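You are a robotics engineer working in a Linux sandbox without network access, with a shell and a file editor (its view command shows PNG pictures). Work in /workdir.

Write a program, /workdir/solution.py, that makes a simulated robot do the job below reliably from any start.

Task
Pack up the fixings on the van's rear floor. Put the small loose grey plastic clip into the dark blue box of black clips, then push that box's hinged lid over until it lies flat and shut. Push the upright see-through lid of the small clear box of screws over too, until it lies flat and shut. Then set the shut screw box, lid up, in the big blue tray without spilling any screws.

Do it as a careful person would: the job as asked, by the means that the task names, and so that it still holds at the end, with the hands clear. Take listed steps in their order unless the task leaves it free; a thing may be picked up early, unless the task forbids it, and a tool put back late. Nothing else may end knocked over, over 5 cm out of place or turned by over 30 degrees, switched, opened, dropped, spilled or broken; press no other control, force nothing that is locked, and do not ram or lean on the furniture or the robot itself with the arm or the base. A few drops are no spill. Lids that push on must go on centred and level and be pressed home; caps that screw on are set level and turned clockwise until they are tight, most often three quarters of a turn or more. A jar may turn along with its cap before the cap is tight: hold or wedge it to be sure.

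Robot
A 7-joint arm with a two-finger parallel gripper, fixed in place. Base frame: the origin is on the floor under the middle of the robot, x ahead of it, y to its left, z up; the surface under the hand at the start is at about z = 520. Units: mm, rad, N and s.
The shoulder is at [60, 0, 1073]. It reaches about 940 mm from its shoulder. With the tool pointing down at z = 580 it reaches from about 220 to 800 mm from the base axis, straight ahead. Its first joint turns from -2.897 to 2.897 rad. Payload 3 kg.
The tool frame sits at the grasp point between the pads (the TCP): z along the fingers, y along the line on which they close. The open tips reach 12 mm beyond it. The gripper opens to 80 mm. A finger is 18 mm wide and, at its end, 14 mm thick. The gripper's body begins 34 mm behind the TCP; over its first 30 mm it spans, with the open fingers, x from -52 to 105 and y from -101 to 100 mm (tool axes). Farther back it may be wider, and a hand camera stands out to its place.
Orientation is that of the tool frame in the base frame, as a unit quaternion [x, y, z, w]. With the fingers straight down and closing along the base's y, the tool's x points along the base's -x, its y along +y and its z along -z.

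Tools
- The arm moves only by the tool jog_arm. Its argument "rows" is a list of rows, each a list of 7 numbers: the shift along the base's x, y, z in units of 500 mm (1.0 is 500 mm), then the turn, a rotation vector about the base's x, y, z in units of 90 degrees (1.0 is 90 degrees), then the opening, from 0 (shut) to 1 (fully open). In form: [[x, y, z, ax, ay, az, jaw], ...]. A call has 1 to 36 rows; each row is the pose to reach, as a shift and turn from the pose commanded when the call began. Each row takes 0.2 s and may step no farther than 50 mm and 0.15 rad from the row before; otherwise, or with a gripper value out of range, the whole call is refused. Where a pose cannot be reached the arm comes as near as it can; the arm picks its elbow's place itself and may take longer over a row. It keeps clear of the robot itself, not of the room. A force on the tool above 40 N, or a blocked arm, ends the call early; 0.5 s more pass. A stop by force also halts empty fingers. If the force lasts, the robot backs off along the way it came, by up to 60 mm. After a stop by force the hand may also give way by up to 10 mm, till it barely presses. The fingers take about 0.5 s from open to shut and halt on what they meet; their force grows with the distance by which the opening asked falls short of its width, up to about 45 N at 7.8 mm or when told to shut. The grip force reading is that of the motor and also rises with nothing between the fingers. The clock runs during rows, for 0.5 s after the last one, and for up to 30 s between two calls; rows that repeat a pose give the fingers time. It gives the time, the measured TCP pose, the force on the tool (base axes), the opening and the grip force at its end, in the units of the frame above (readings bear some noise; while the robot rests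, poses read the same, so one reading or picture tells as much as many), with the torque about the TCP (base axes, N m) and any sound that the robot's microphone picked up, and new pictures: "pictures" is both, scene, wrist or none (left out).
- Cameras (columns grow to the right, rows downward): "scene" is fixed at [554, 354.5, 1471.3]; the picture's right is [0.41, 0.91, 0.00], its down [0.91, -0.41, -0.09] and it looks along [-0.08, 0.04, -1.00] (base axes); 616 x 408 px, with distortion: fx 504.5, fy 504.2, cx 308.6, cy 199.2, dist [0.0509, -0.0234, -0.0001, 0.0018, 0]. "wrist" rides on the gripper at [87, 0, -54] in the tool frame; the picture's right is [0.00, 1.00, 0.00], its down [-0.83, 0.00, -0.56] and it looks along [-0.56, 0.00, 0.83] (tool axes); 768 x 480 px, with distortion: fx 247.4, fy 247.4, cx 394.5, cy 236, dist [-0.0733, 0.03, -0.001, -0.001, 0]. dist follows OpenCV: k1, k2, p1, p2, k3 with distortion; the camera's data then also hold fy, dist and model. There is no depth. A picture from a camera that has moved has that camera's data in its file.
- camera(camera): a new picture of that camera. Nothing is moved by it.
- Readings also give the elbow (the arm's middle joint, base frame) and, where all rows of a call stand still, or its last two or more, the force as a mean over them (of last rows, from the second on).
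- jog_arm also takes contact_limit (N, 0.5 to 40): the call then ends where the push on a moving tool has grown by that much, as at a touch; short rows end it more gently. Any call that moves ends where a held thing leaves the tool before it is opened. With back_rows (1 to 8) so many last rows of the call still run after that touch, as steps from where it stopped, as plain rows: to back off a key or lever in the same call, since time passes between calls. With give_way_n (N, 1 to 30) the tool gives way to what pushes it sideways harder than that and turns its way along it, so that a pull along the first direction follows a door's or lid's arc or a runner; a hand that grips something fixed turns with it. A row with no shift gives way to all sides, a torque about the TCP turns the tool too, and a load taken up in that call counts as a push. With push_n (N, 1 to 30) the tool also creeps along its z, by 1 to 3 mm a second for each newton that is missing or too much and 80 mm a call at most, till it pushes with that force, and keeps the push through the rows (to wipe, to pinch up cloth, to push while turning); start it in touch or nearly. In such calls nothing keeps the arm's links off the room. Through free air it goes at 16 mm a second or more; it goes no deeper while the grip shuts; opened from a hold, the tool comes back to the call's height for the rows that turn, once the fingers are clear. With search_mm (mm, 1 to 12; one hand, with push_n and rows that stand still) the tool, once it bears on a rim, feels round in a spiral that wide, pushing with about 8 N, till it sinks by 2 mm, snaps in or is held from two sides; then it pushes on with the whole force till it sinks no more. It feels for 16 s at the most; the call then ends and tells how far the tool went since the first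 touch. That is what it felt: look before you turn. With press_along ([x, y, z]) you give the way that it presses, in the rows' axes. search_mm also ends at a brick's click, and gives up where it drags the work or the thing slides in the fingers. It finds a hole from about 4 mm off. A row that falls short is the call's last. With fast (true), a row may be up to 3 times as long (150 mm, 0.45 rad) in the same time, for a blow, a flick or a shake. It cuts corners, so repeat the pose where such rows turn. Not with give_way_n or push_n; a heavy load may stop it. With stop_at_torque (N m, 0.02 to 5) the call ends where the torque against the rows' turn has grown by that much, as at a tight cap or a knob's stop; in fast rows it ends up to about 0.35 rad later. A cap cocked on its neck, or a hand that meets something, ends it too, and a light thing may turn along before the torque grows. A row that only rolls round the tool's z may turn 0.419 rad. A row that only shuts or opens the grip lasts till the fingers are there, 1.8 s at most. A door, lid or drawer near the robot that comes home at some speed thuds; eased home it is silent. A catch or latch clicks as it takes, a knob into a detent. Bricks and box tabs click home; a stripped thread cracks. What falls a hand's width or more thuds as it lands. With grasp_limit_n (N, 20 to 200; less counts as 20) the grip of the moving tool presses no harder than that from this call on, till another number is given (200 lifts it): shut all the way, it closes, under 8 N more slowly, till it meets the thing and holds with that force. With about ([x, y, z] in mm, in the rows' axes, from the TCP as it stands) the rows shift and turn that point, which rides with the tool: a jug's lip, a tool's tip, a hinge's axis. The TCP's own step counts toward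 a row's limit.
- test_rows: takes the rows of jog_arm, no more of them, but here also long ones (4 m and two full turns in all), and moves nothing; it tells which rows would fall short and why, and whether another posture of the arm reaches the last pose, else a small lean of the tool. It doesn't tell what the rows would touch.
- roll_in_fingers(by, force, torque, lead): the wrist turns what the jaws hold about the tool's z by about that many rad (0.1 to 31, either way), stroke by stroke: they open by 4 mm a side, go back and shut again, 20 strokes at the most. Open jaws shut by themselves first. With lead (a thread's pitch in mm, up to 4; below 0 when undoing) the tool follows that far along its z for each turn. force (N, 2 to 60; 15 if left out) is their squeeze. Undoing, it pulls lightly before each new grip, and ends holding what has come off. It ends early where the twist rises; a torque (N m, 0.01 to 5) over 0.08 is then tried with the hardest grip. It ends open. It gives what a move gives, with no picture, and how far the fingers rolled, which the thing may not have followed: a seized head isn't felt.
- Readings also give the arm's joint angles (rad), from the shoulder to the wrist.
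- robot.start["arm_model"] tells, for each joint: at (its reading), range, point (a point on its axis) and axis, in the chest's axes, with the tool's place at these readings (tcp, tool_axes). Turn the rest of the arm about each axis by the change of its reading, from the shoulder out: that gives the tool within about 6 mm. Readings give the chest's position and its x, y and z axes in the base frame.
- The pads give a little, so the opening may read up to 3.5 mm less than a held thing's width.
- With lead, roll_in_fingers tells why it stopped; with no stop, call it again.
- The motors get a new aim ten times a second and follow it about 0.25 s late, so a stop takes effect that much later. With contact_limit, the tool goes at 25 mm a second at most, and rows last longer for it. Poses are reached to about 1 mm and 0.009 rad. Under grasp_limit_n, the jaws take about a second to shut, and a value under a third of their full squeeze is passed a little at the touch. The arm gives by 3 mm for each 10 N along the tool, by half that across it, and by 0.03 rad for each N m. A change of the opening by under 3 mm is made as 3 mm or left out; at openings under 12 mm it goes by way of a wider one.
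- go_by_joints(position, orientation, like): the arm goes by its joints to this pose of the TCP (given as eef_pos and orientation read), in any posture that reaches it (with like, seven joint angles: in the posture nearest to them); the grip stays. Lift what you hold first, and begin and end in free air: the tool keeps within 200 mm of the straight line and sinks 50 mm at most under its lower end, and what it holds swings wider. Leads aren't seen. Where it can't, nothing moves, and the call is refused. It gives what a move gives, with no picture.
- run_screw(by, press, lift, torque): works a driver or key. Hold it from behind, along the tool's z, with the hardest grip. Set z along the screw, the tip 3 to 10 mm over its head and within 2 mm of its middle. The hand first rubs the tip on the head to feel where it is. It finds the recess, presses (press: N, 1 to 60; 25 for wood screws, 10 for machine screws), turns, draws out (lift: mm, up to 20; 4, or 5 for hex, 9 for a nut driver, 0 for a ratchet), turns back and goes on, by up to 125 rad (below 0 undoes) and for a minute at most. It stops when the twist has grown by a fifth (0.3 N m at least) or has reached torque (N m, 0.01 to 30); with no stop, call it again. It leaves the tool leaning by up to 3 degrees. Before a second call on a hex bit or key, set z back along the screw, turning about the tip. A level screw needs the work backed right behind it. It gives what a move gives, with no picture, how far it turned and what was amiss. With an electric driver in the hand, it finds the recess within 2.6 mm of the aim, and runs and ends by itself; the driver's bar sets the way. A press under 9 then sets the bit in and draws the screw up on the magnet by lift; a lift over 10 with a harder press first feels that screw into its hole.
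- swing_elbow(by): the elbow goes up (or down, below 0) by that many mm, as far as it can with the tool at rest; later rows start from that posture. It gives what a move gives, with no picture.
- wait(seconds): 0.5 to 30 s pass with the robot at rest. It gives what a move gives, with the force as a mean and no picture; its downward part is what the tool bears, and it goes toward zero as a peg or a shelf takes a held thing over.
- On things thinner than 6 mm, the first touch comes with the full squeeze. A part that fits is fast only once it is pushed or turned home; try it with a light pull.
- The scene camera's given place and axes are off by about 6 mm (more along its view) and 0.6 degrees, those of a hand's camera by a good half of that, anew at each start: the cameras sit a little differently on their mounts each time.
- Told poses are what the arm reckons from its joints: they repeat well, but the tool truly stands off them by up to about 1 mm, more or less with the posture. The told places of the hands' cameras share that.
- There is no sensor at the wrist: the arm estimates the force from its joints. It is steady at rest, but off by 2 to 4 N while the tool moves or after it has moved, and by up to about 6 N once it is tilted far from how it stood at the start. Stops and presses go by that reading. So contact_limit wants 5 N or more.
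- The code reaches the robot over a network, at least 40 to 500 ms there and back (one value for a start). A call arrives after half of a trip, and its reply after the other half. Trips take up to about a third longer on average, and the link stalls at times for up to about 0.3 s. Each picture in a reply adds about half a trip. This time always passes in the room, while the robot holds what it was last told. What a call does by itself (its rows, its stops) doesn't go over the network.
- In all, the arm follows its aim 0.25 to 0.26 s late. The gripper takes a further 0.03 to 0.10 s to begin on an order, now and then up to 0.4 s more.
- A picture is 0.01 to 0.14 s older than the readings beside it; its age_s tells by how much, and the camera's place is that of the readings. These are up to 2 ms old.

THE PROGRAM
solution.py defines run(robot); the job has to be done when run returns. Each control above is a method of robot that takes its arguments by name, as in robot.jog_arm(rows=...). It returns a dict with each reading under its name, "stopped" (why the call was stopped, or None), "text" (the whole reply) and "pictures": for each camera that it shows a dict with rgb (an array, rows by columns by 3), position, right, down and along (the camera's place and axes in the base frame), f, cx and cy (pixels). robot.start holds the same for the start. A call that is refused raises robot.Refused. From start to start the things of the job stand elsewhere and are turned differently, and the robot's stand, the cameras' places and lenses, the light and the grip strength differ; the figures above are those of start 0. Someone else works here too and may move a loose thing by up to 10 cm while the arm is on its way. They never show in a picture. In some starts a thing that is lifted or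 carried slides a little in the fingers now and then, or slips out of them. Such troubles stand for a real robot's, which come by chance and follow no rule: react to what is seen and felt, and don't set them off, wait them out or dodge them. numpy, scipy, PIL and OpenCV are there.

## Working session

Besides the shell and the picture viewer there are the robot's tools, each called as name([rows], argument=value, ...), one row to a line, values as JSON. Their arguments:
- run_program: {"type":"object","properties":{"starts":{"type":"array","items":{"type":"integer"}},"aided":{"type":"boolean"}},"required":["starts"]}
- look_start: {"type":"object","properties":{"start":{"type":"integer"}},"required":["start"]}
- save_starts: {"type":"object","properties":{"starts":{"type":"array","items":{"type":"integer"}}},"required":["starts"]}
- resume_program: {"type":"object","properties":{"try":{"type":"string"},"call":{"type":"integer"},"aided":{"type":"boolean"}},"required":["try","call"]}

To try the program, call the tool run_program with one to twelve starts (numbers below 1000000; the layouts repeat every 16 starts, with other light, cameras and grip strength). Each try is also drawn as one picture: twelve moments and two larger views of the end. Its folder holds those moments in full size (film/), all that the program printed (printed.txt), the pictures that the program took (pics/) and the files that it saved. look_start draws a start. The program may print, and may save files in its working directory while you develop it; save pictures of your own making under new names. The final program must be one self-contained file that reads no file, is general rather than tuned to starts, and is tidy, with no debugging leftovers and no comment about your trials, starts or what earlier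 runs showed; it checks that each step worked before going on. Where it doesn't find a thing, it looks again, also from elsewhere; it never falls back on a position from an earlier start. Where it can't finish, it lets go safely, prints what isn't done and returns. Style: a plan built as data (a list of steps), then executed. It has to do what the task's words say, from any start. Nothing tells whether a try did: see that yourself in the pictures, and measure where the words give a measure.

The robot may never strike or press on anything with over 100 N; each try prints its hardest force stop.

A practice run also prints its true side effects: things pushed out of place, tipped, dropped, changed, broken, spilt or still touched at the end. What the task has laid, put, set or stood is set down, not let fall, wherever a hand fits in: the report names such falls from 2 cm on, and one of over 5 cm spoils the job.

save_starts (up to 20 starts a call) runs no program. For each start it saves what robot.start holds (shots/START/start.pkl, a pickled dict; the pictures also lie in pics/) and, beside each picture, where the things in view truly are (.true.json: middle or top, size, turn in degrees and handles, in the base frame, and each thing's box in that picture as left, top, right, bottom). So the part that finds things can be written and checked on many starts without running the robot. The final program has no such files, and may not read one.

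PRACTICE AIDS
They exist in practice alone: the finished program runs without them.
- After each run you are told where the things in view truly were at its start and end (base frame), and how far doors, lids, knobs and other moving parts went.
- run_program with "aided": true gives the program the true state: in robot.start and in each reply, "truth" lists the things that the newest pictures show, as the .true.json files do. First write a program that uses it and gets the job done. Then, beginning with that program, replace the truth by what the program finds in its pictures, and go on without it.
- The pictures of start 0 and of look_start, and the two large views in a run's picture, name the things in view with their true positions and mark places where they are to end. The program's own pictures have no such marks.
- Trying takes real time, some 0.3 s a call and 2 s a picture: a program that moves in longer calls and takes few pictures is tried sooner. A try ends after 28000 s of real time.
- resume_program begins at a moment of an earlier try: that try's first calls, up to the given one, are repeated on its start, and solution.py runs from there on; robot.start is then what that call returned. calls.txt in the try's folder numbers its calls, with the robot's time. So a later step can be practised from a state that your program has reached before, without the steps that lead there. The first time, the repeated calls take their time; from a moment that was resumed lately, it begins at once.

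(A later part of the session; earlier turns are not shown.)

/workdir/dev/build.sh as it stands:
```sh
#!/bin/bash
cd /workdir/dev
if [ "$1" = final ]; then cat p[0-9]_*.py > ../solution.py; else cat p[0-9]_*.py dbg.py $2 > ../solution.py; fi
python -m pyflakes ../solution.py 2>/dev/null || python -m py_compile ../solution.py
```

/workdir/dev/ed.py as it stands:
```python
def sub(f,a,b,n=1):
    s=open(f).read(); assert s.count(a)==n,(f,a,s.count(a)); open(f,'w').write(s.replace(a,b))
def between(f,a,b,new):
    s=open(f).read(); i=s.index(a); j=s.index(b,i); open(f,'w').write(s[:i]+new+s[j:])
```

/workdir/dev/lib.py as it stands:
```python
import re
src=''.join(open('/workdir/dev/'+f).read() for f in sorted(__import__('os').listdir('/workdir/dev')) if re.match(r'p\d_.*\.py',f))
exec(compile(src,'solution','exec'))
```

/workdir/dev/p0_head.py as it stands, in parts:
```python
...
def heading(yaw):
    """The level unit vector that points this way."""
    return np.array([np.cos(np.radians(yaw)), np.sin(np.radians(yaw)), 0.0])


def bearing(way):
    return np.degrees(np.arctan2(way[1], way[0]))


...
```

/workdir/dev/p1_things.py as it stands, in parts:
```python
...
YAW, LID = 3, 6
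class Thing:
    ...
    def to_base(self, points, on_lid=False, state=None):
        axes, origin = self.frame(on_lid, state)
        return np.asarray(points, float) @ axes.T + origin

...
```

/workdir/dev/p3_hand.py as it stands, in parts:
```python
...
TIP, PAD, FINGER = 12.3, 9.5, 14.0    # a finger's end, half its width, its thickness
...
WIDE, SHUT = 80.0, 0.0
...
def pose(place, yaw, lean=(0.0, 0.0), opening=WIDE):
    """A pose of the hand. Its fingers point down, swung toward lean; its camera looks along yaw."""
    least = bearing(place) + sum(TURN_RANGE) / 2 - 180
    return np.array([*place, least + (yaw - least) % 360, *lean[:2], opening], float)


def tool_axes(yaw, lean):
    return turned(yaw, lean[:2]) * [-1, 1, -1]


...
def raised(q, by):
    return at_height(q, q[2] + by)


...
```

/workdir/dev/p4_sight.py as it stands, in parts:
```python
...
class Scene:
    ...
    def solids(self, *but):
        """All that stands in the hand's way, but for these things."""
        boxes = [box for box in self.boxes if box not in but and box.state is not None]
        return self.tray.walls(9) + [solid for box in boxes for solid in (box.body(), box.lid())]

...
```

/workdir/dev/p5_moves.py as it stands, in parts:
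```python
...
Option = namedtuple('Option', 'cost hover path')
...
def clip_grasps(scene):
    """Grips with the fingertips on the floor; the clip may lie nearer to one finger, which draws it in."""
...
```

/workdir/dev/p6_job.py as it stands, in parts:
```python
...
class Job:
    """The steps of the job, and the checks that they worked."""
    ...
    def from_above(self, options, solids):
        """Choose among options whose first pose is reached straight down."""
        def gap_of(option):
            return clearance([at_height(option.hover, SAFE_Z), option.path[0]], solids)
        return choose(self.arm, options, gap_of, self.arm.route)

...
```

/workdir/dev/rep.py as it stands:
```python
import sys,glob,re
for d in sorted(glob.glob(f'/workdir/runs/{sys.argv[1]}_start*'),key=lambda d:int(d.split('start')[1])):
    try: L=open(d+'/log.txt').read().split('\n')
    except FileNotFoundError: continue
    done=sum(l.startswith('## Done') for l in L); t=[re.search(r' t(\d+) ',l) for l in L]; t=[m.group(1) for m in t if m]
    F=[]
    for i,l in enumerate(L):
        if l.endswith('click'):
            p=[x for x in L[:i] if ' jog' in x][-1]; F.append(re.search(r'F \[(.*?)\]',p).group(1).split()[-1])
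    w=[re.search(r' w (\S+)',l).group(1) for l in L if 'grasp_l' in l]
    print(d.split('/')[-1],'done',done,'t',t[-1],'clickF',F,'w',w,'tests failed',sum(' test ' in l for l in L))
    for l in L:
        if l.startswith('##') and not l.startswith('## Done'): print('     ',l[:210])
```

```bash
cd /workdir/dev; grep -n -E "contact': 5|grasp_l|TRUTH curt|40 N|force" ../runs/012_start4/log.txt | cut -c1-220; ls ../runs/012_start4/ ; grep -i -n "force" ../runs/012_start4/calls.txt | head
```

```text
1:      TRUTH curtain clip ([688.0, 405.0, 523.0], -45.0, 0)
28:  16 t33 jog14 {'contact': 5} [690.  404.1 534.4] F [ 1.  -0.2  0.2] w 43.2 stopped in row 11: TOUCH 
30:  18 t35 jog4 {'grasp_l': 20} [690.1 404.2 534.5] F [ 1.  -0.1  0.1] w 11.1  
31:      TRUTH curtain clip ([677.0, 404.0, 523.0], -89.0, 0)
33:      TRUTH curtain clip ([676.0, 404.0, 536.0], -89.0, 0)
36:      TRUTH curtain clip ([740.0, 288.0, 629.0], 140.0, 19)
38:      TRUTH curtain clip ([741.0, 288.0, 600.0], 140.0, 19)
42:      TRUTH curtain clip ([738.0, 288.0, 555.0], 140.0, 19)
44:      TRUTH curtain clip ([752.0, 285.0, 531.0], -51.0, 90)
73:  45 t84 jog15 {'contact': 5} [710.2 257.3 585.6] F [1.4 0.6 1.9] w 0.0 stopped in row 11: TOUCH 
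105:  67 t120 jog12 {'contact': 5} [625.2 511.2 570.6] F [0.9 0.9 2.2] w 0.0 stopped in row 11: TOUCH 
113:  73 t126 jog1  [625.2 511.3 567.2] F [1.2 0.1 2.4] w 0.0 stopped in row 1: the force on the tool passed its limit at 40 N (the readings are from after the stop) click
131:  85 t144 jog4 {'grasp_l': 40} [612.9 515.3 540.1] F [ 0.  -0.8  1.1] w 66.2  
137:  89 t155 jog22 {'contact': 5} [469.  389.2 560.1] F [ 0.7  1.2 -2.4] w 66.2  
139:  90 t159 jog22 {'contact': 5} [468.5 389.1 544. ] F [ 1.   2.2 -2.5] w 66.2 stopped in row 20: TOUCH 
calls.txt
film
film.png
log.txt
pics
printed.txt
solution.py
```

```bash
cd /workdir/dev; python - <<'E'
from ed import *
between('p5_moves.py','def clip_grasps','def clip_releases','''def clip_grasps(scene):
    """Grips along the clip or across its ring, with the fingertips on the floor.

    The clip may lie nearer to one finger, which then draws it in as the jaws shut.
    """
    clip = scene.clip
    for turn, tilt in product(range(0, 360, 6), range(-32, 33, 4)):
        yaw, askew = clip.state[YAW] + turn, abs(turn % 180 - 90)
        lean, across = tilt * heading(yaw), askew > 50
        edge = np.linspace((-PAD, 0, TIP), (PAD, 0, TIP), 9) @ tool_axes(yaw, lean).T
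        lowest = edge[:, 2].min()
        bite = np.average(edge, axis=0, weights=np.maximum(4 + lowest - edge[:, 2], 0))
        middle = clip.to_base([-4 * across, 0, 0]) - [*bite[:2], lowest]
        extent = heading(askew) @ clip.size
        cost = (1 + 0.004 * (90 - askew) ** 2 if across else 0.004 * askew ** 2) + 0.06 * abs(tilt)
        for aside in (0, 8, -8, 16, -16, 24, -24, 30, -30):
            if extent + 4 + 2 * abs(aside) <= WIDE:
                grip = pose(middle + aside * heading(yaw + 90), yaw, lean, min(WIDE, extent + 14 + 2 * abs(aside)))
                yield Option(cost + 0.3 * abs(aside) + 0.004 * abs(grip[YAW] - scene.arm.pose[YAW]),
                             raised(grip, 40), [grip])


''')
E
./build.sh dbg; cat > fake.py <<'E'
from lib import *
import time
np.set_printoptions(precision=1,suppress=True,linewidth=200)
class FR:
    start={'chest position':[0,0,1073],'grip_width':80,'ft_force':[0,0,0],'orientation':[0,1,0,0],'eef_pos':[413,147,812]}
    def test_rows(s,rows): return {'text':'every row is in reach'}
def world(name):
    job=Job(FR()); sc=job.scene
    st=lambda x,y,yaw,lid=0: np.array([x,y,520,yaw,0,0,lid],float)
    if name=='B':
        sc.clip.state,sc.clip_box.state,sc.screw_box.state,sc.tray.state=st(773,0,0),st(720,-120,-90,110),st(803,132,-33,90),st(610,140,-90)
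    else:
        d=dict(A=0,C=35.4,D=70.7)[name]
        sc.clip.state,sc.clip_box.state,sc.screw_box.state,sc.tray.state=st(617+d,476-d,45),st(665+d,354-d,-45,110),st(545+d,590-d,12,90),st(403+d,460-d,-45)
    job.arm.pose=pose([*sc.clip.state[:2],700],bearing(sc.clip.state))
    return job
if __name__=='__main__':
    for n in 'ABCD':
        job=world(n); sc=job.scene; t0=time.time()
        o=job.from_above(clip_grasps(sc),sc.solids()); q=o.path[0]
        print(n,round(o.cost,1),q,'askew',abs((q[3]-sc.clip.state[3])%180-90),round(time.time()-t0,1))
E
python fake.py
```

```text
A 2.5 [618.6 475.2 534.4 -27.   14.3  -7.3  43.1] askew 18.000000000000014 0.3
B 0.4 [773.    0.  532.3 -90.   -0.   -0.   40. ] askew 0.0 0.2
C 4.5 [653.6 440.3 534.  -15.   11.6  -3.1  43.5] askew 30.0 0.6
D 4.7 [687.7 405.3 535.5 159.   29.9 -11.5  43.4] askew 23.99999999999997 0.8
```

run_program(starts=[17,23,26,27,28,29,30,31], aided=true)

```text
start 17: the program ran to its end; ended at 182 s after 105 calls; force stops 0; side effects: none; picture: runs/013_start17/film.png
truly, at the start (base frame, mm): curtain clip middle [773.0, 0.0, 523.0], turned -90.0 degrees; clip box middle [720.0, -120.0, 543.0], turned -90.0 degrees; clip box lid middle [784.0, -120.0, 612.0], turned to 110.0 degrees (shut 0.0, open 110.0); screw box lid middle [822.0, 161.0, 585.0], turned to 90.0 degrees (shut 0.0, open 150.0); screw box middle [803.0, 132.0, 535.0], turned -33.0 degrees; bonded parts tray top [610.0, 140.0, 523.0], turned -90.0 degrees
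truly, at the end (base frame, mm): clip box middle [720.0, -120.0, 543.0], turned -90.0 degrees; clip box lid middle [718.0, -120.0, 568.0], turned to -0.0 degrees (shut 0.0, open 110.0); screw box lid middle [611.0, 141.0, 556.0], turned to 0.0 degrees (shut 0.0, open 150.0); screw box middle [611.0, 141.0, 539.0], turned -33.0 degrees; bonded parts tray top [610.0, 140.0, 523.0], turned -90.0 degrees; screw middle [610.0, 117.0, 549.0], turned 150.0 degrees; screw middle [590.0, 131.0, 549.0], turned 152.0 degrees; screw middle [631.0, 150.0, 549.0], turned 141.0 degrees; screw middle [611.0, 163.0, 549.0], turned -28.0 degrees; screw middle [637.0, 114.0, 549.0], turned 148.0 degrees; screw middle [576.0, 155.0, 549.0], turned 141.0 degrees; screw middle [630.0, 104.0, 549.0], turned -35.0 degrees; screw middle [569.0, 144.0, 549.0], turned 151.0 degrees; screw middle [652.0, 136.0, 549.0], turned 147.0 degrees; screw middle [590.0, 177.0, 549.0], turned -38.0 degrees; screw middle [598.0, 132.0, 543.0], turned 58.0 degrees
truly, parts that move: clip box lid turns from 0 (shut) to 110 (open) degrees: 110 at the start, -0 to 110 on the way, -0 at the end; screw box lid turns from 0 (shut) to 150 (open) degrees: 90 at the start, -0 to 90 on the way, 0 at the end
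Setback at "put the clip into the clip box": the arm was stopped (stopped in row 17: the held thing left the tool; the commanded pose is now the measured one)

start 23: the program ran to its end; ended at 178 s after 98 calls; force stops 0; side effects: none; picture: runs/013_start23/film.png
truly, at the start (base frame, mm): curtain clip middle [617.0, 476.0, 523.0], turned -45.0 degrees; clip box middle [665.0, 354.0, 543.0], turned -45.0 degrees; clip box lid middle [710.0, 399.0, 612.0], turned to 110.0 degrees (shut 0.0, open 110.0); screw box lid middle [538.0, 624.0, 585.0], turned to 90.0 degrees (shut 0.0, open 150.0); screw box middle [545.0, 590.0, 535.0], turned 12.0 degrees; bonded parts tray top [403.0, 460.0, 523.0], turned -45.0 degrees
truly, at the end (base frame, mm): clip box middle [665.0, 354.0, 543.0], turned -45.0 degrees; clip box lid middle [664.0, 353.0, 568.0], turned to -0.0 degrees (shut 0.0, open 110.0); screw box lid middle [402.0, 459.0, 556.0], turned to 0.4 degrees (shut 0.0, open 150.0); screw box middle [402.0, 459.0, 539.0], turned 12.0 degrees; bonded parts tray top [403.0, 460.0, 523.0], turned -45.0 degrees; screw middle [418.0, 443.0, 549.0], turned -165.0 degrees; screw middle [394.0, 438.0, 549.0], turned -163.0 degrees; screw middle [410.0, 481.0, 549.0], turned -175.0 degrees; screw middle [386.0, 476.0, 549.0], turned 17.0 degrees; screw middle [439.0, 460.0, 549.0], turned -167.0 degrees; screw middle [367.0, 445.0, 549.0], turned -175.0 degrees; screw middle [442.0, 448.0, 549.0], turned 10.0 degrees; screw middle [370.0, 433.0, 549.0], turned -164.0 degrees; screw middle [434.0, 486.0, 549.0], turned -168.0 degrees; screw middle [362.0, 471.0, 549.0], turned 8.0 degrees; screw middle [410.0, 447.0, 543.0], turned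 -75.0 degrees
truly, parts that move: clip box lid turns from 0 (shut) to 110 (open) degrees: 110 at the start, -0 to 110 on the way, -0 at the end; screw box lid turns from 0 (shut) to 150 (open) degrees: 90 at the start, -0 to 90 on the way, 0.4 at the end
Setback at "put the clip into the clip box": the hand cannot get at the clip box

start 26: the program ran to its end; ended at 178 s after 101 calls; force stops 1, the hardest at 40 N; side effects: none; picture: runs/013_start26/film.png
truly, at the start (base frame, mm): curtain clip middle [653.0, 441.0, 523.0], turned -45.0 degrees; clip box middle [700.0, 318.0, 543.0], turned -45.0 degrees; clip box lid middle [745.0, 363.0, 612.0], turned to 110.0 degrees (shut 0.0, open 110.0); screw box lid middle [573.0, 589.0, 585.0], turned to 90.0 degrees (shut 0.0, open 150.0); screw box middle [580.0, 555.0, 535.0], turned 12.0 degrees; bonded parts tray top [438.0, 424.0, 523.0], turned -45.0 degrees; bonded parts tray middle [438.0, 424.0, 535.0], turned -45.0 degrees
truly, at the end (base frame, mm): clip box middle [700.0, 318.0, 543.0], turned -45.0 degrees; clip box lid middle [699.0, 317.0, 568.0], turned to -0.0 degrees (shut 0.0, open 110.0); screw box lid middle [439.0, 425.0, 556.0], turned to -0.0 degrees (shut 0.0, open 150.0); screw box middle [439.0, 425.0, 539.0], turned 12.0 degrees; bonded parts tray top [438.0, 424.0, 523.0], turned -45.0 degrees; screw middle [454.0, 409.0, 549.0], turned -165.0 degrees; screw middle [430.0, 404.0, 549.0], turned -163.0 degrees; screw middle [446.0, 446.0, 549.0], turned -175.0 degrees; screw middle [422.0, 442.0, 549.0], turned 17.0 degrees; screw middle [476.0, 426.0, 549.0], turned -167.0 degrees; screw middle [404.0, 411.0, 549.0], turned -174.0 degrees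; screw middle [478.0, 414.0, 549.0], turned 10.0 degrees; screw middle [406.0, 399.0, 549.0], turned -164.0 degrees; screw middle [470.0, 451.0, 549.0], turned -168.0 degrees; screw middle [399.0, 436.0, 549.0], turned 7.0 degrees; screw middle [436.0, 410.0, 543.0], turned 103.0 degrees
truly, parts that move: clip box lid turns from 0 (shut) to 110 (open) degrees: 110 at the start, -0 to 110 on the way, -0 at the end; screw box lid turns from 0 (shut) to 150 (open) degrees: 90 at the start, -0 to 90 on the way, -0 at the end
Setback at "put the clip into the clip box": the arm was stopped (stopped in row 22: the held thing left the tool; the commanded pose is now the measured one)

start 27: the program ran to its end; ended at 227 s after 153 calls; force stops 0; side effects: none; picture: runs/013_start27/film.png
truly, at the start (base frame, mm): curtain clip middle [617.0, 476.0, 523.0], turned -45.0 degrees; clip box middle [665.0, 354.0, 543.0], turned -45.0 degrees; clip box lid middle [709.0, 399.0, 612.0], turned to 110.0 degrees (shut 0.0, open 110.0); screw box lid middle [538.0, 625.0, 585.0], turned to 90.0 degrees (shut 0.0, open 150.0); screw box middle [545.0, 591.0, 535.0], turned 12.0 degrees; bonded parts tray top [403.0, 460.0, 523.0], turned -45.0 degrees; insulating tape middle [679.0, 170.0, 529.0], turned -45.0 degrees
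truly, at the end (base frame, mm): clip box middle [665.0, 354.0, 543.0], turned -45.0 degrees; clip box lid middle [664.0, 353.0, 568.0], turned to -0.0 degrees (shut 0.0, open 110.0); screw box lid middle [405.0, 459.0, 556.0], turned to -0.0 degrees (shut 0.0, open 150.0); screw box middle [405.0, 459.0, 539.0], turned 21.0 degrees; bonded parts tray top [395.0, 455.0, 523.0], turned -44.0 degrees; screw middle [392.0, 474.0, 549.0], turned 22.0 degrees; screw middle [389.0, 479.0, 549.0], turned 22.0 degrees; screw middle [412.0, 483.0, 549.0], turned -156.0 degrees; screw middle [410.0, 489.0, 549.0], turned -156.0 degrees; screw middle [429.0, 484.0, 549.0], turned -158.0 degrees; screw middle [445.0, 482.0, 549.0], turned 110.0 degrees; screw middle [431.0, 497.0, 549.0], turned -160.0 degrees; screw middle [370.0, 465.0, 543.0], turned -158.0 degrees; screw middle [368.0, 472.0, 543.0], turned 18.0 degrees; screw middle [444.0, 470.0, 543.0], turned 110.0 degrees; screw middle [402.0, 446.0, 537.0], turned 6.0 degrees
truly, parts that move: clip box lid turns from 0 (shut) to 110 (open) degrees: 110 at the start, -0 to 110 on the way, -0 at the end; screw box lid turns from 0 (shut) to 150 (open) degrees: 90 at the start, -0 to 90 on the way, -0 at the end
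Setback at "put the clip into the clip box": the hand cannot get at the clip box
Setback at "set the screw box in the tray": the arm was stopped (stopped in row 8: the held thing left the tool; the commanded pose is now the measured one)
Setback at "set the screw box in the tray": the arm was stopped (stopped in row 8: the force on the tool changed by as much as was asked; the commanded pose now lies on the row's line, as far along as the tool got)

start 28: the program ran to its end; ended at 173 s after 103 calls; force stops 0; side effects: none; picture: runs/013_start28/film.png
truly, at the start (base frame, mm): curtain clip middle [617.0, 476.0, 523.0], turned -45.0 degrees; clip box middle [665.0, 354.0, 543.0], turned -45.0 degrees; clip box lid middle [710.0, 399.0, 612.0], turned to 110.0 degrees (shut 0.0, open 110.0); screw box lid middle [538.0, 624.0, 585.0], turned to 90.0 degrees (shut 0.0, open 150.0); screw box middle [545.0, 590.0, 535.0], turned 12.0 degrees; bonded parts tray top [403.0, 460.0, 523.0], turned -45.0 degrees
truly, at the end (base frame, mm): clip box middle [665.0, 354.0, 543.0], turned -45.0 degrees; clip box lid middle [664.0, 352.0, 568.0], turned to -0.0 degrees (shut 0.0, open 110.0); screw box lid middle [402.0, 461.0, 556.0], turned to -0.0 degrees (shut 0.0, open 150.0); screw box middle [402.0, 461.0, 539.0], turned 12.0 degrees; bonded parts tray top [403.0, 460.0, 523.0], turned -45.0 degrees; screw middle [418.0, 444.0, 549.0], turned -165.0 degrees; screw middle [394.0, 439.0, 549.0], turned -163.0 degrees; screw middle [386.0, 477.0, 549.0], turned 17.0 degrees; screw middle [439.0, 461.0, 549.0], turned -167.0 degrees; screw middle [442.0, 449.0, 549.0], turned 10.0 degrees; screw middle [367.0, 446.0, 549.0], turned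 -174.0 degrees; screw middle [370.0, 434.0, 549.0], turned -164.0 degrees; screw middle [362.0, 472.0, 549.0], turned 8.0 degrees; screw middle [410.0, 448.0, 543.0], turned -75.0 degrees; screw middle [399.0, 446.0, 543.0], turned 103.0 degrees; screw middle [378.0, 441.0, 543.0], turned 105.0 degrees
truly, parts that move: clip box lid turns from 0 (shut) to 110 (open) degrees: 110 at the start, -0 to 110 on the way, -0 at the end; screw box lid turns from 0 (shut) to 150 (open) degrees: 90 at the start, -0 to 90 on the way, -0 at the end
Setback at "put the clip into the clip box": the hand cannot get at the clip box

start 29: the program ran to its end; ended at 163 s after 101 calls; force stops 1, the hardest at 40 N; side effects: none; picture: runs/013_start29/film.png
truly, at the start (base frame, mm): curtain clip middle [617.0, 476.0, 523.0], turned -45.0 degrees; clip box middle [665.0, 354.0, 543.0], turned -45.0 degrees; clip box lid middle [710.0, 399.0, 612.0], turned to 110.0 degrees (shut 0.0, open 110.0); screw box lid middle [538.0, 624.0, 585.0], turned to 90.0 degrees (shut 0.0, open 150.0); screw box middle [545.0, 590.0, 535.0], turned 12.0 degrees; bonded parts tray top [403.0, 460.0, 523.0], turned -45.0 degrees; bonded parts tray middle [403.0, 460.0, 535.0], turned -45.0 degrees; screw middle [513.0, 564.0, 545.0], turned -164.0 degrees; screw middle [511.0, 576.0, 545.0], turned -174.0 degrees; screw middle [508.0, 589.0, 545.0], turned -174.0 degrees; screw middle [505.0, 602.0, 545.0], turned 8.0 degrees; screw middle [537.0, 569.0, 545.0], turned -163.0 degrees; screw middle [535.0, 582.0, 545.0], turned 7.0 degrees; screw middle [508.0, 589.0, 533.0], turned 5.0 degrees; screw middle [532.0, 573.0, 539.0], turned -81.0 degrees; screw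 middle [532.0, 594.0, 545.0], turned 12.0 degrees
truly, at the end (base frame, mm): clip box middle [666.0, 354.0, 543.0], turned -45.0 degrees; clip box lid middle [664.0, 353.0, 568.0], turned to -0.0 degrees (shut 0.0, open 110.0); screw box lid middle [404.0, 462.0, 556.0], turned to -0.0 degrees (shut 0.0, open 150.0); screw box middle [404.0, 462.0, 539.0], turned 12.0 degrees; bonded parts tray top [403.0, 460.0, 523.0], turned -45.0 degrees; screw middle [420.0, 444.0, 549.0], turned -165.0 degrees; screw middle [396.0, 439.0, 549.0], turned -163.0 degrees; screw middle [412.0, 483.0, 549.0], turned -174.0 degrees; screw middle [388.0, 477.0, 549.0], turned 17.0 degrees; screw middle [441.0, 462.0, 549.0], turned -167.0 degrees; screw middle [369.0, 447.0, 549.0], turned -174.0 degrees; screw middle [444.0, 449.0, 549.0], turned 10.0 degrees; screw middle [372.0, 434.0, 549.0], turned -164.0 degrees; screw middle [436.0, 488.0, 549.0], turned -168.0 degrees; screw middle [364.0, 472.0, 549.0], turned 8.0 degrees; screw middle [402.0, 446.0, 543.0], turned 103.0 degrees
truly, parts that move: clip box lid turns from 0 (shut) to 110 (open) degrees: 110 at the start, -0 to 110 on the way, -0 at the end; screw box lid turns from 0 (shut) to 150 (open) degrees: 90 at the start, -0 to 90 on the way, -0 at the end

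start 30: the program ran to its end; ended at 171 s after 98 calls; force stops 1, the hardest at 40 N; side effects: none; picture: runs/013_start30/film.png
truly, at the start (base frame, mm): curtain clip middle [653.0, 441.0, 523.0], turned -45.0 degrees; clip box middle [700.0, 318.0, 543.0], turned -45.0 degrees; clip box lid middle [745.0, 363.0, 612.0], turned to 110.0 degrees (shut 0.0, open 110.0); screw box lid middle [573.0, 589.0, 585.0], turned to 90.0 degrees (shut 0.0, open 150.0); screw box middle [580.0, 555.0, 535.0], turned 12.0 degrees; bonded parts tray top [438.0, 424.0, 523.0], turned -45.0 degrees; insulating tape middle [714.0, 135.0, 529.0], turned -45.0 degrees
truly, at the end (base frame, mm): clip box middle [700.0, 318.0, 543.0], turned -45.0 degrees; clip box lid middle [699.0, 317.0, 568.0], turned to -0.0 degrees (shut 0.0, open 110.0); screw box lid middle [438.0, 426.0, 556.0], turned to -0.0 degrees (shut 0.0, open 150.0); screw box middle [438.0, 426.0, 539.0], turned 12.0 degrees; bonded parts tray top [438.0, 424.0, 523.0], turned -45.0 degrees; screw middle [454.0, 409.0, 549.0], turned -166.0 degrees; screw middle [430.0, 404.0, 549.0], turned -164.0 degrees; screw middle [446.0, 447.0, 549.0], turned -175.0 degrees; screw middle [422.0, 442.0, 549.0], turned 16.0 degrees; screw middle [475.0, 426.0, 549.0], turned -167.0 degrees; screw middle [404.0, 412.0, 549.0], turned -174.0 degrees; screw middle [478.0, 414.0, 549.0], turned 10.0 degrees; screw middle [406.0, 399.0, 549.0], turned -164.0 degrees; screw middle [470.0, 452.0, 549.0], turned -168.0 degrees; screw middle [399.0, 437.0, 549.0], turned 7.0 degrees; screw middle [436.0, 411.0, 543.0], turned 103.0 degrees
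truly, parts that move: clip box lid turns from 0 (shut) to 110 (open) degrees: 110 at the start, -0 to 110 on the way, -0 at the end; screw box lid turns from 0 (shut) to 150 (open) degrees: 90 at the start, -0 to 90 on the way, -0 at the end
Setback at "put the clip into the clip box": the hand cannot get at the clip box

start 31: the program ran to its end; ended at 178 s after 108 calls; force stops 0; side effects: none; picture: runs/013_start31/film.png
truly, at the start (base frame, mm): curtain clip middle [617.0, 476.0, 523.0], turned -45.0 degrees; clip box middle [665.0, 354.0, 543.0], turned -45.0 degrees; clip box lid middle [710.0, 399.0, 612.0], turned to 110.0 degrees (shut 0.0, open 110.0); screw box lid middle [538.0, 624.0, 585.0], turned to 90.0 degrees (shut 0.0, open 150.0); screw box middle [545.0, 590.0, 535.0], turned 12.0 degrees; bonded parts tray top [403.0, 460.0, 523.0], turned -45.0 degrees; insulating tape middle [679.0, 170.0, 529.0], turned -45.0 degrees; trim clip middle [667.0, 316.0, 534.0], turned -45.0 degrees; trim clip middle [646.0, 335.0, 534.0], turned -45.0 degrees; trim clip middle [627.0, 355.0, 534.0], turned -45.0 degrees; trim clip middle [684.0, 336.0, 534.0], turned -45.0 degrees; trim clip middle [663.0, 356.0, 534.0], turned -45.0 degrees; trim clip middle [646.0, 372.0, 534.0], turned -45.0 degrees; trim clip middle [701.0, 352.0, 534.0], turned -45.0 degrees; trim clip middle [684.0, 369.0, 534.0], turned -45.0 degrees; trim clip middle [662.0, 391.0, 534.0], turned -45.0 degrees
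truly, at the end (base frame, mm): clip box middle [665.0, 354.0, 543.0], turned -45.0 degrees; clip box lid middle [664.0, 352.0, 568.0], turned to -0.0 degrees (shut 0.0, open 110.0); screw box lid middle [404.0, 461.0, 556.0], turned to -0.0 degrees (shut 0.0, open 150.0); screw box middle [404.0, 461.0, 539.0], turned 12.0 degrees; bonded parts tray top [403.0, 460.0, 523.0], turned -45.0 degrees; screw middle [396.0, 439.0, 549.0], turned -163.0 degrees; screw middle [420.0, 444.0, 549.0], turned -165.0 degrees; screw middle [388.0, 477.0, 549.0], turned 17.0 degrees; screw middle [412.0, 482.0, 549.0], turned -174.0 degrees; screw middle [369.0, 446.0, 549.0], turned -173.0 degrees; screw middle [441.0, 462.0, 549.0], turned -167.0 degrees; screw middle [372.0, 434.0, 549.0], turned -163.0 degrees; screw middle [444.0, 449.0, 549.0], turned 10.0 degrees; screw middle [364.0, 472.0, 549.0], turned 8.0 degrees; screw middle [436.0, 487.0, 549.0], turned -168.0 degrees; screw middle [423.0, 450.0, 543.0], turned 108.0 degrees
truly, parts that move: clip box lid turns from 0 (shut) to 110 (open) degrees: 110 at the start, -0 to 110 on the way, -0 at the end; screw box lid turns from 0 (shut) to 150 (open) degrees: 90 at the start, -0 to 90 on the way, -0 at the end
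```

```bash
cd /workdir/dev; python rep.py 013
```

```text
013_start17 done 6 t 182 clickF ['11.6', '5.6'] w ['24.6', '66.0'] tests failed 0
      ## Setback at "put the clip into the clip box": the arm was stopped (stopped in row 17: the held thing left the tool; the commanded pose is now the measured one)
013_start23 done 6 t 178 clickF ['0.3', '11.2'] w ['25.5', '66.2'] tests failed 0
      ## Setback at "put the clip into the clip box": the hand cannot get at the clip box
013_start26 done 6 t 178 clickF ['-0.9', '11.6'] w ['24.9', '66.1'] tests failed 0
      ## Setback at "put the clip into the clip box": the arm was stopped (stopped in row 22: the held thing left the tool; the commanded pose is now the measured one)
013_start27 done 6 t 227 clickF ['9.6', '18.7', '13.1'] w ['25.7', '66.0', '66.0'] tests failed 0
      ## Setback at "put the clip into the clip box": the hand cannot get at the clip box
      ## Setback at "set the screw box in the tray": the arm was stopped (stopped in row 8: the held thing left the tool; the commanded pose is now the measured one)
      ## Setback at "set the screw box in the tray": the arm was stopped (stopped in row 8: the force on the tool changed by as much as was asked; the commanded pose now lies on the row's line, as far along as the to
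013_start28 done 6 t 173 clickF ['5.4', '8.'] w ['25.6', '66.2'] tests failed 0
      ## Setback at "put the clip into the clip box": the hand cannot get at the clip box
013_start29 done 6 t 163 clickF ['7.4', '11.5'] w ['25.5', '66.1'] tests failed 0
013_start30 done 6 t 171 clickF ['7.5', '8.2'] w ['25.1', '66.0'] tests failed 0
      ## Setback at "put the clip into the clip box": the hand cannot get at the clip box
013_start31 done 6 t 178 clickF ['8.6', '18.8'] w ['12.6', '65.9'] tests failed 0
```

```bash
cd /workdir/dev; cat > seg.py <<'E'
import sys,re
d,a,b=sys.argv[1:4]; L=open(f'/workdir/runs/{d}/log.txt').read().replace('np.float64','').split('\n'); on=False
for l in L:
    if not on and re.search(a,l): on=True
    elif on and re.search(b,l): print(l[:100]); break
    if on and not re.search(r"camera \{|spot_box \('\w+ box', False",l): print(re.sub(r' +',' ',l.replace('array','').replace('stopped in ',''))[:150])
E
for s in 17 23; do echo == $s; python seg.py 013_start$s 'choose clip_grasps' 'Done: put'; done
```

```text
== 17
 choose clip_grasps ((0.4), ([775.3, -0.5, 532.3, -90. , -0. , -0. , 40. ]), (14.3), (7.3)) (0.2s)
 13 t21 jog19 [775.4 0.4 573.1] F [-0.7 -0.6 -0.3] w 39.8 
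 spot_clip (True, ([774.3, -1.5, 520. , -9. , 0. , 0. , 0. ])) (0.6s)
 15 t24 jog10 {'contact': 12} [774. -2.4 538.7] F [-0.4 -0.2 0.5] w 39.8 
 16 t27 jog13 {'contact': 5} [775. -1.4 533.3] F [-1.7 -1.4 1.6] w 39.8 row 8: TOUCH 
 17 t28 jog1 [773.5 -1.7 533.9] F [-1.2 -1.3 0.1] w 39.8 
 18 t30 jog4 {'grasp_l': 20} [773.8 -1.7 534. ] F [-1.2 -0.9 -0.5] w 24.6 
 19 t30 jog2 [774.2 -1.6 545.6] F [-1.2 -1.4 -1.5] w 24.6 
 TRUTH curtain clip ([774.0, 0.0, 535.0], -90.0, 0)
 choose clip_releases ((0.9), ([ 709.9, -120.1, 561.3, 0.1, 0. , -0. , 36.6]), (7.8), (68.8)) (0.1s)
 22 t35 jog18 [ 709.6 -120.3 629. ] F [ 0.2 -1.1 -1.4] w 4.8 row 17: the held thing left the tool 
 TRUTH curtain clip ([725.0, -103.0, 537.0], -17.0, 93)
## Setback at "put the clip into the clip box": the arm was stopped (row 17: the held thing left the tool; the commanded pose is now the measured one)
 23 t40 jog22 {'contact': 5} [ 710.2 -120.3 606.9] F [ 0. -0.6 1.2] w 0.0 
 TRUTH curtain clip ([725.0, -104.0, 537.0], -17.0, 90)
 24 t45 jog22 {'contact': 5} [ 709.3 -120.4 584.5] F [-0.8 -0.8 0.2] w 0.0 
 25 t50 jog22 {'contact': 5} [ 709.5 -120.7 563.2] F [-0.4 -1.6 1.1] w 0.0 
 26 t55 jog22 {'contact': 5} [ 709.5 -120.1 541.7] F [-1.1 -0.4 1.4] w 0.0 
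 27 t57 jog15 {'contact': 5} [ 710.3 -120.3 536.9] F [-1.5 -0.3 1.7] w 0.0 row 8: TOUCH 
 28 t58 jog11 {'contact': 5} [ 709.8 -120.4 536.8] F [-1.5 -0.2 2.1] w 0.0 row 3: TOUCH 
 29 t60 jog4 [ 709.8 -120.4 536.8] F [-1.3 -0.3 1.9] w 14.0 
 30 t62 jog11 [ 709.6 -120.2 694.6] F [-0.1 -0.5 -1.7] w 14.0 
 32 t64 jog6 [811.5 -1.6 700.7] F [-0.3 -1.7 -0.7] w 80.0 
 spot_box ('clip box', True, ([ 721.9, -120.3, 520. , 269.8, 0. , 0. , 110. ])) (0.0s)
 spot_box ('screw box', True, ([805. , 131.9, 520. , 326.9, 0. , 0. , 90.3])) (0.0s)
 spot_clip (False, ([774.3, -1.5, 520. , -9. , 0. , 0. , 0. ])) (0.5s)
 spot_clip (False, ([774.3, -1.5, 520. , -9. , 0. , 0. , 0. ])) (1.4s)
 shows_clip_in_box True (0.0s)
 35 t68 jog6 [ 779.1 -120.7 699.6] F [-1.4 -0.6 -0.8] w 80.0 
 spot_box ('clip box', True, ([ 722.1, -120.3, 520. , 269.8, 0. , 0. , 110.2])) (0.0s)
 spot_clip (False, ([ 721.9, -120.3, 520. , 269.8, 0. , 0. , 110. ])) (1.3s)
 shows_clip_in_box True (0.0s)
## Done: put the clip into the clip box
== 23
 choose clip_grasps ((2.6), ([618.4, 474.8, 534.4, -27. , 14.3, -7.3, 43.1]), (11.3), (2.5)) (0.3s)
 13 t23 jog16 [618.5 475.4 575.4] F [0.1 0.6 0.8] w 42.9 
 spot_clip (True, ([618.8, 474.7, 520. , 36. , 0. , 0. , 0. ])) (0.5s)
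 choose clip_grasps ((4.6), ([620.5, 473.9, 534.4, -24. , 14.6, -6.5, 43.5]), (6.9), (3.3)) (0.6s)
 16 t27 jog8 [620.8 473.1 573.7] F [-0.6 0.2 0.8] w 42.9 
 spot_clip (True, ([617.8, 474.7, 520. , 36. , 0. , 0. , 0. ])) (0.6s)
 18 t31 jog9 {'contact': 12} [619.6 474.6 541.7] F [ 0.2 -1.1 0.6] w 42.9 
 19 t34 jog14 {'contact': 5} [619.2 474.9 534. ] F [ 0.6 -0.8 0.6] w 42.9 row 12: TOUCH 
 20 t35 jog1 [619.3 473.7 534.8] F [0.3 0.1 0. ] w 42.9 
 21 t37 jog4 {'grasp_l': 20} [619.2 474. 534.9] F [ 0.4 0.3 -0.2] w 25.5 
 TRUTH curtain clip ([617.0, 474.0, 523.0], -45.0, 0)
 22 t38 jog2 [618.6 474. 546.1] F [ 0.3 0.1 -0.3] w 25.5 
 TRUTH curtain clip ([616.0, 474.0, 534.0], -45.0, 0)
 choose clip_releases ((0.7), ([655. , 344.9, 561.3, 44.9, 0. , 0. , 37.5]), (7.6), (45.5)) (0.1s)
 25 t42 jog15 [655.6 344.9 606.8] F [0.1 0.4 0.9] w 25.5 
 TRUTH curtain clip ([652.0, 340.0, 596.0], 23.0, 16)
 spot_box ('clip box', True, ([664.2, 353.4, 520. , 314.4, 0. , 0. , -2.1])) (0.4s)
 choose clip_releases None (0.2s)
## Setback at "put the clip into the clip box": the hand cannot get at the clip box
 27 t48 jog22 {'contact': 5} [656.3 344.8 585.1] F [-0.1 0.2 0.7] w 25.5 
 TRUTH curtain clip ([653.0, 340.0, 574.0], 23.0, 16)
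 28 t54 jog22 {'contact': 5} [656. 344.7 563.3] F [ 1.6 -0.2 0.2] w 25.5 
 TRUTH curtain clip ([653.0, 340.0, 553.0], 23.0, 16)
 29 t56 jog22 {'contact': 5} [656.2 345.3 556. ] F [-0.5 0.7 1.7] w 25.5 row 11: TOUCH 
 TRUTH curtain clip ([653.0, 340.0, 545.0], 23.0, 16)
 30 t58 jog22 {'contact': 5} [656.4 345.3 555.7] F [0.6 0.4 1.9] w 25.5 row 5: TOUCH 
 31 t60 jog4 [656.2 345.1 555.5] F [1.3 0.9 0.9] w 39.6 
 TRUTH curtain clip ([654.0, 336.0, 529.0], 9.0, 0)
 32 t62 jog10 [655.8 344.7 694.6] F [-0.3 1. -0.8] w 39.6 
 34 t65 jog6 [643.4 500.4 700.5] F [ 1.3 -1.4 -0.2] w 79.9 
 spot_box ('clip box', True, ([663. , 353.4, 520. , 315. , 0. , 0. , 110.1])) (0.3s)
 spot_box ('screw box', True, ([544.9, 590.5, 520. , 11.6, 0. , 0. , 89.8])) (0.0s)
 spot_clip (False, ([617.8, 474.7, 520. , 36. , 0. , 0. , 0. ])) (0.6s)
 spot_clip (False, ([617.8, 474.7, 520. , 36. , 0. , 0. , 0. ])) (1.5s)
 shows_clip_in_box True (0.0s)
 37 t70 jog6 [704.4 393.9 699.6] F [ 0.2 0.3 -0.9] w 79.9 
 spot_box ('clip box', True, ([664.2, 353.9, 520. , 314.6, 0. , 0. , 110.1])) (0.0s)
 spot_clip (False, ([663. , 353.4, 520. , 315. , 0. , 0. , 110.1])) (1.4s)
 shows_clip_in_box True (0.0s)
## Done: put the clip into the clip box
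```

```bash
cd /workdir/dev; echo == 26; python seg.py 013_start26 'grasp_l' 'Setback'; echo == 31;  python seg.py 013_start31 'choose clip_grasps' 'choose clip_rel'; echo == 27; python seg.py 013_start27 'choose box_set' 'Done: set' | grep -v -E "jog1 \["
```

```text
== 26
 18 t33 jog4 {'grasp_l': 20} [654.2 441.6 536. ] F [ 1. 0. -0.6] w 24.9 
 19 t34 jog2 [653.7 441.6 547.8] F [ 1.3 -0.7 -0.7] w 24.9 
 TRUTH curtain clip ([652.0, 441.0, 535.0], -45.0, 0)
 choose clip_releases ((1.1), ([693. , 310.7, 561.3, 44.9, 0. , 0. , 36.9]), (7.7), (30.5)) (0.1s)
 22 t39 jog22 [693.8 310.6 606.6] F [ 0.4 0.7 -0.9] w 4.1 row 22: the held thing left the tool thud
 TRUTH curtain clip ([686.0, 347.0, 528.0], -105.0, 11)
## Setback at "put the clip into the clip box": the arm was stopped (stopped in row 22: the held thi
== 31
 choose clip_grasps ((2.8), ([619.5, 476.7, 534.8, -27. , 17.8, -9.1, 43.1]), (7.7), (1.9)) (0.4s)
 12 t22 jog16 [618.3 477.1 575.1] F [-0.4 1.8 1.3] w 42.9 
 TRUTH curtain clip ([563.0, 496.0, 523.0], -43.0, 0)
 TRUTH curtain clip ([560.0, 497.0, 523.0], -43.0, 0)
 spot_clip (True, ([562.9, 496.5, 520. , 42. , 0. , 0. , 0. ])) (0.6s)
 TRUTH curtain clip ([550.0, 501.0, 523.0], -44.0, 0)
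 choose clip_grasps ((1.3), ([559.9, 493.8, 532.3, 42. , 0. , 0. , 28. ]), (16.3), (17.7)) (0.2s)
 15 t28 jog17 [559.9 493.9 571.2] F [-0.3 0.2 1.4] w 29.8 
 spot_clip (True, ([549.9, 502.5, 520. , 45. , 0. , 0. , 0. ])) (0.5s)
 choose clip_grasps ((1.0), ([547.1, 499.7, 532.3, 45. , 0. , 0. , 28. ]), (15.6), (21.8)) (0.2s)
 18 t32 jog9 [548.6 500. 573.5] F [-0.5 0.8 1. ] w 29.8 
 spot_clip (True, ([550.9, 502.5, 520. , 48. , 0. , 0. , 0. ])) (0.5s)
 20 t35 jog10 {'contact': 12} [547.4 499.6 539. ] F [-0.6 1.5 1.5] w 29.8 
 21 t38 jog13 {'contact': 5} [547.5 499.6 532.3] F [0.7 2.3 1.9] w 29.8 row 10: TOUCH 
 22 t39 jog1 [547.6 499.8 532.4] F [0.4 2.2 1.5] w 29.8 
 23 t41 jog4 {'grasp_l': 20} [547.2 499.4 532.4] F [-2.2 1.5 1.1] w 12.6 
 24 t42 jog2 [547.2 499.1 544.8] F [-0.3 2. -0.8] w 12.6 
 TRUTH curtain clip ([549.0, 501.0, 535.0], -46.0, 0)
    choose clip_releases ((0.0), array([657. , 346.5, 561.3,  45. ,   0. ,   0. ,  24.6]), (11.4), (
== 27
 choose box_set_downs (0.0, ([397.7, 457.5, 586.2, 192.1, 24.6, 5.5, 0. ]), (12.0), (136.8)) (0.0s)
 99 t155 jog5 [538.3 589. 586.7] F [-0.2 -0.8 -2.5] w 66.0 
 TRUTH screw box ([544.0, 590.0, 578.0], 12.0, 0)
 100 t157 jog17 [486.6 541.2 593.1] F [-0.2 -2. 4.2] w 0.0 row 8: the held thing left the tool 
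 TRUTH screw box lid 3.0
 TRUTH screw box ([489.0, 578.0, 552.0], 10.0, 20)
## Setback at "set the screw box in the tray": the arm was stopped (row 8: the held thing left the tool; the commanded pose is now the measured one)
 101 t159 jog7 [486. 540. 692.6] F [-1.1 -0.9 -1.5] w 0.0 
 TRUTH screw box ([487.0, 580.0, 551.0], 10.0, 16)
 103 t163 jog15 [544.7 587.1 699.2] F [-0.1 -1. 0.9] w 80.0 
 spot_box ('screw box', True, ([488.4, 588.3, 520. , 4.8, 0. , 0. , 9.4])) (0.4s)
 106 t165 jog4 [488.8 586. 700.1] F [0.6 0.6 0.5] w 80.0 
 spot_box ('screw box', True, ([487.8, 588. , 520. , 4.9, 0. , 0. , 10.2])) (0.4s)
 choose lid_presses ((0.0), ([489.7, 565.4, 565.3, 94.9, 0. , 0. , 0. ]), (17.2), (27.8)) (0.0s)
 109 t167 jog5 [490.2 566.2 606. ] F [0.7 1.3 1.2] w 0.0 
 112 t170 jog5 [487.5 583.8 699.5] F [-0.9 -0.1 0.1] w 80.0 
 spot_box ('screw box', True, ([488.3, 588.3, 520. , 4.8, 0. , 0. , 10.2])) (0.4s)
 114 t172 jog5 [490.4 566.5 605.8] F [-0.5 -0.3 0.5] w 0.0 
 115 t174 jog9 {'contact': 12} [491.7 565.3 588.8] F [ 1.2 -0.2 3.4] w 0.0 row 8: TOUCH 
 TRUTH screw box ([487.0, 584.0, 551.0], 9.0, 18)
## Setback at "set the screw box in the tray": the arm was stopped (row 8: the force on the tool changed by as much as was asked; the commanded pose n
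 116 t176 jog8 [490. 564.1 693.3] F [ 0.3 0. -0.1] w 0.0 
 TRUTH screw box ([489.0, 598.0, 535.0], 20.0, 0)
 118 t177 jog3 [488.4 586. 700.2] F [ 0. -0.1 -0.2] w 80.0 
 spot_box ('screw box', True, ([488.8, 596.6, 520. , 20.6, 0. , 0. , 6.3])) (0.0s)
 121 t179 jog5 [490.2 593.8 699.9] F [0.4 0.4 0.2] w 80.0 
 spot_box ('screw box', True, ([489.1, 596.5, 520. , 20.7, 0. , 0. , 6.4])) (0.0s)
 choose lid_presses ((0.0), ([497.1, 575.3, 565.3, 110.7, 0. , 0. , 0. ]), (29.4), (16.9)) (0.0s)
 124 t181 jog5 [497.1 575.1 605.6] F [ 0.1 -0.7 -0.1] w 0.0 
 spot_box ('screw box', True, ([488.7, 596.4, 520. , 20.7, 0. , 0. , 5.6])) (0.0s)
 126 t184 jog9 {'contact': 12} [496.9 575.2 574.5] F [ 0.9 -0.2 0.7] w 0.0 
 127 t187 jog13 {'contact': 5} [497.3 576.1 569.1] F [-0.2 -0.7 2. ] w 0.0 row 10: TOUCH 
 TRUTH screw box lid 2.3
 TRUTH screw box lid -0.0
 134 t192 jog3 [496.7 574.5 604.1] F [-0.1 -0.5 0.2] w 0.0 
 136 t194 jog5 [489.3 594.5 700.7] F [ 1. -0.4 0.7] w 80.0 
 spot_box ('screw box', True, ([489.1, 597.1, 520. , 20.7, 0. , 0. , 3.5])) (0.0s)
 choose box_grasps ((5.4), ([489.1, 597.1, 538. , 20.7, 9.4, 3.5, 80. ]), (10.6), (9.3)) (0.1s)
 139 t199 jog17 [489. 596.4 582.5] F [ 0.2 -0.5 -1. ] w 80.0 
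 spot_box ('screw box', True, ([488.6, 598.2, 520. , 20.6, 0. , 0. , 2.5])) (0.0s)
 141 t202 jog12 {'contact': 12} [488.9 598.5 538. ] F [-0.1 -1.9 0. ] w 80.0 
 142 t204 jog4 {'grasp_l': 40} [488.8 598.4 537.8] F [-0.2 -1.7 2.6] w 66.0 
 choose box_set_downs (0.0, ([403.4, 458.9, 579.8, 20.6, 9.2, 3.7, 0. ]), (12.0), (131.1)) (0.0s)
 144 t205 jog5 [488.8 598.5 579.8] F [-0.1 -0.4 -1.6] w 66.0 
 TRUTH screw box ([489.0, 599.0, 577.0], 21.0, 0)
 145 t209 jog14 [403.5 458.8 580.3] F [ 0.4 -1.4 -3.1] w 66.0 
 TRUTH screw box ([404.0, 459.0, 577.0], 21.0, 0)
 146 t214 jog22 {'contact': 5} [404.1 459.4 558.3] F [-0.8 -0.4 -0.9] w 66.0 
 TRUTH screw box ([404.0, 460.0, 555.0], 21.0, 0)
 147 t218 jog22 {'contact': 5} [404.5 459.3 541.8] F [-0.1 0.5 0.4] w 66.0 row 20: TOUCH 
 TRUTH screw box ([404.0, 459.0, 539.0], 21.0, 0)
 148 t220 jog4 [404.5 459.3 541.8] F [-0.4 -0.4 0.6] w 80.0 
 149 t221 jog5 [403.9 459. 591.8] F [-0.2 -1. -0.4] w 80.0 
 151 t225 jog17 [405.2 456.6 700.4] F [-0.5 0.1 1.3] w 80.0 
 spot_box ('screw box', True, ([404.2, 458.7, 523. , 20.6, 0. , 0. , 3.5])) (0.0s)
## Done: set the screw box in the tray
```

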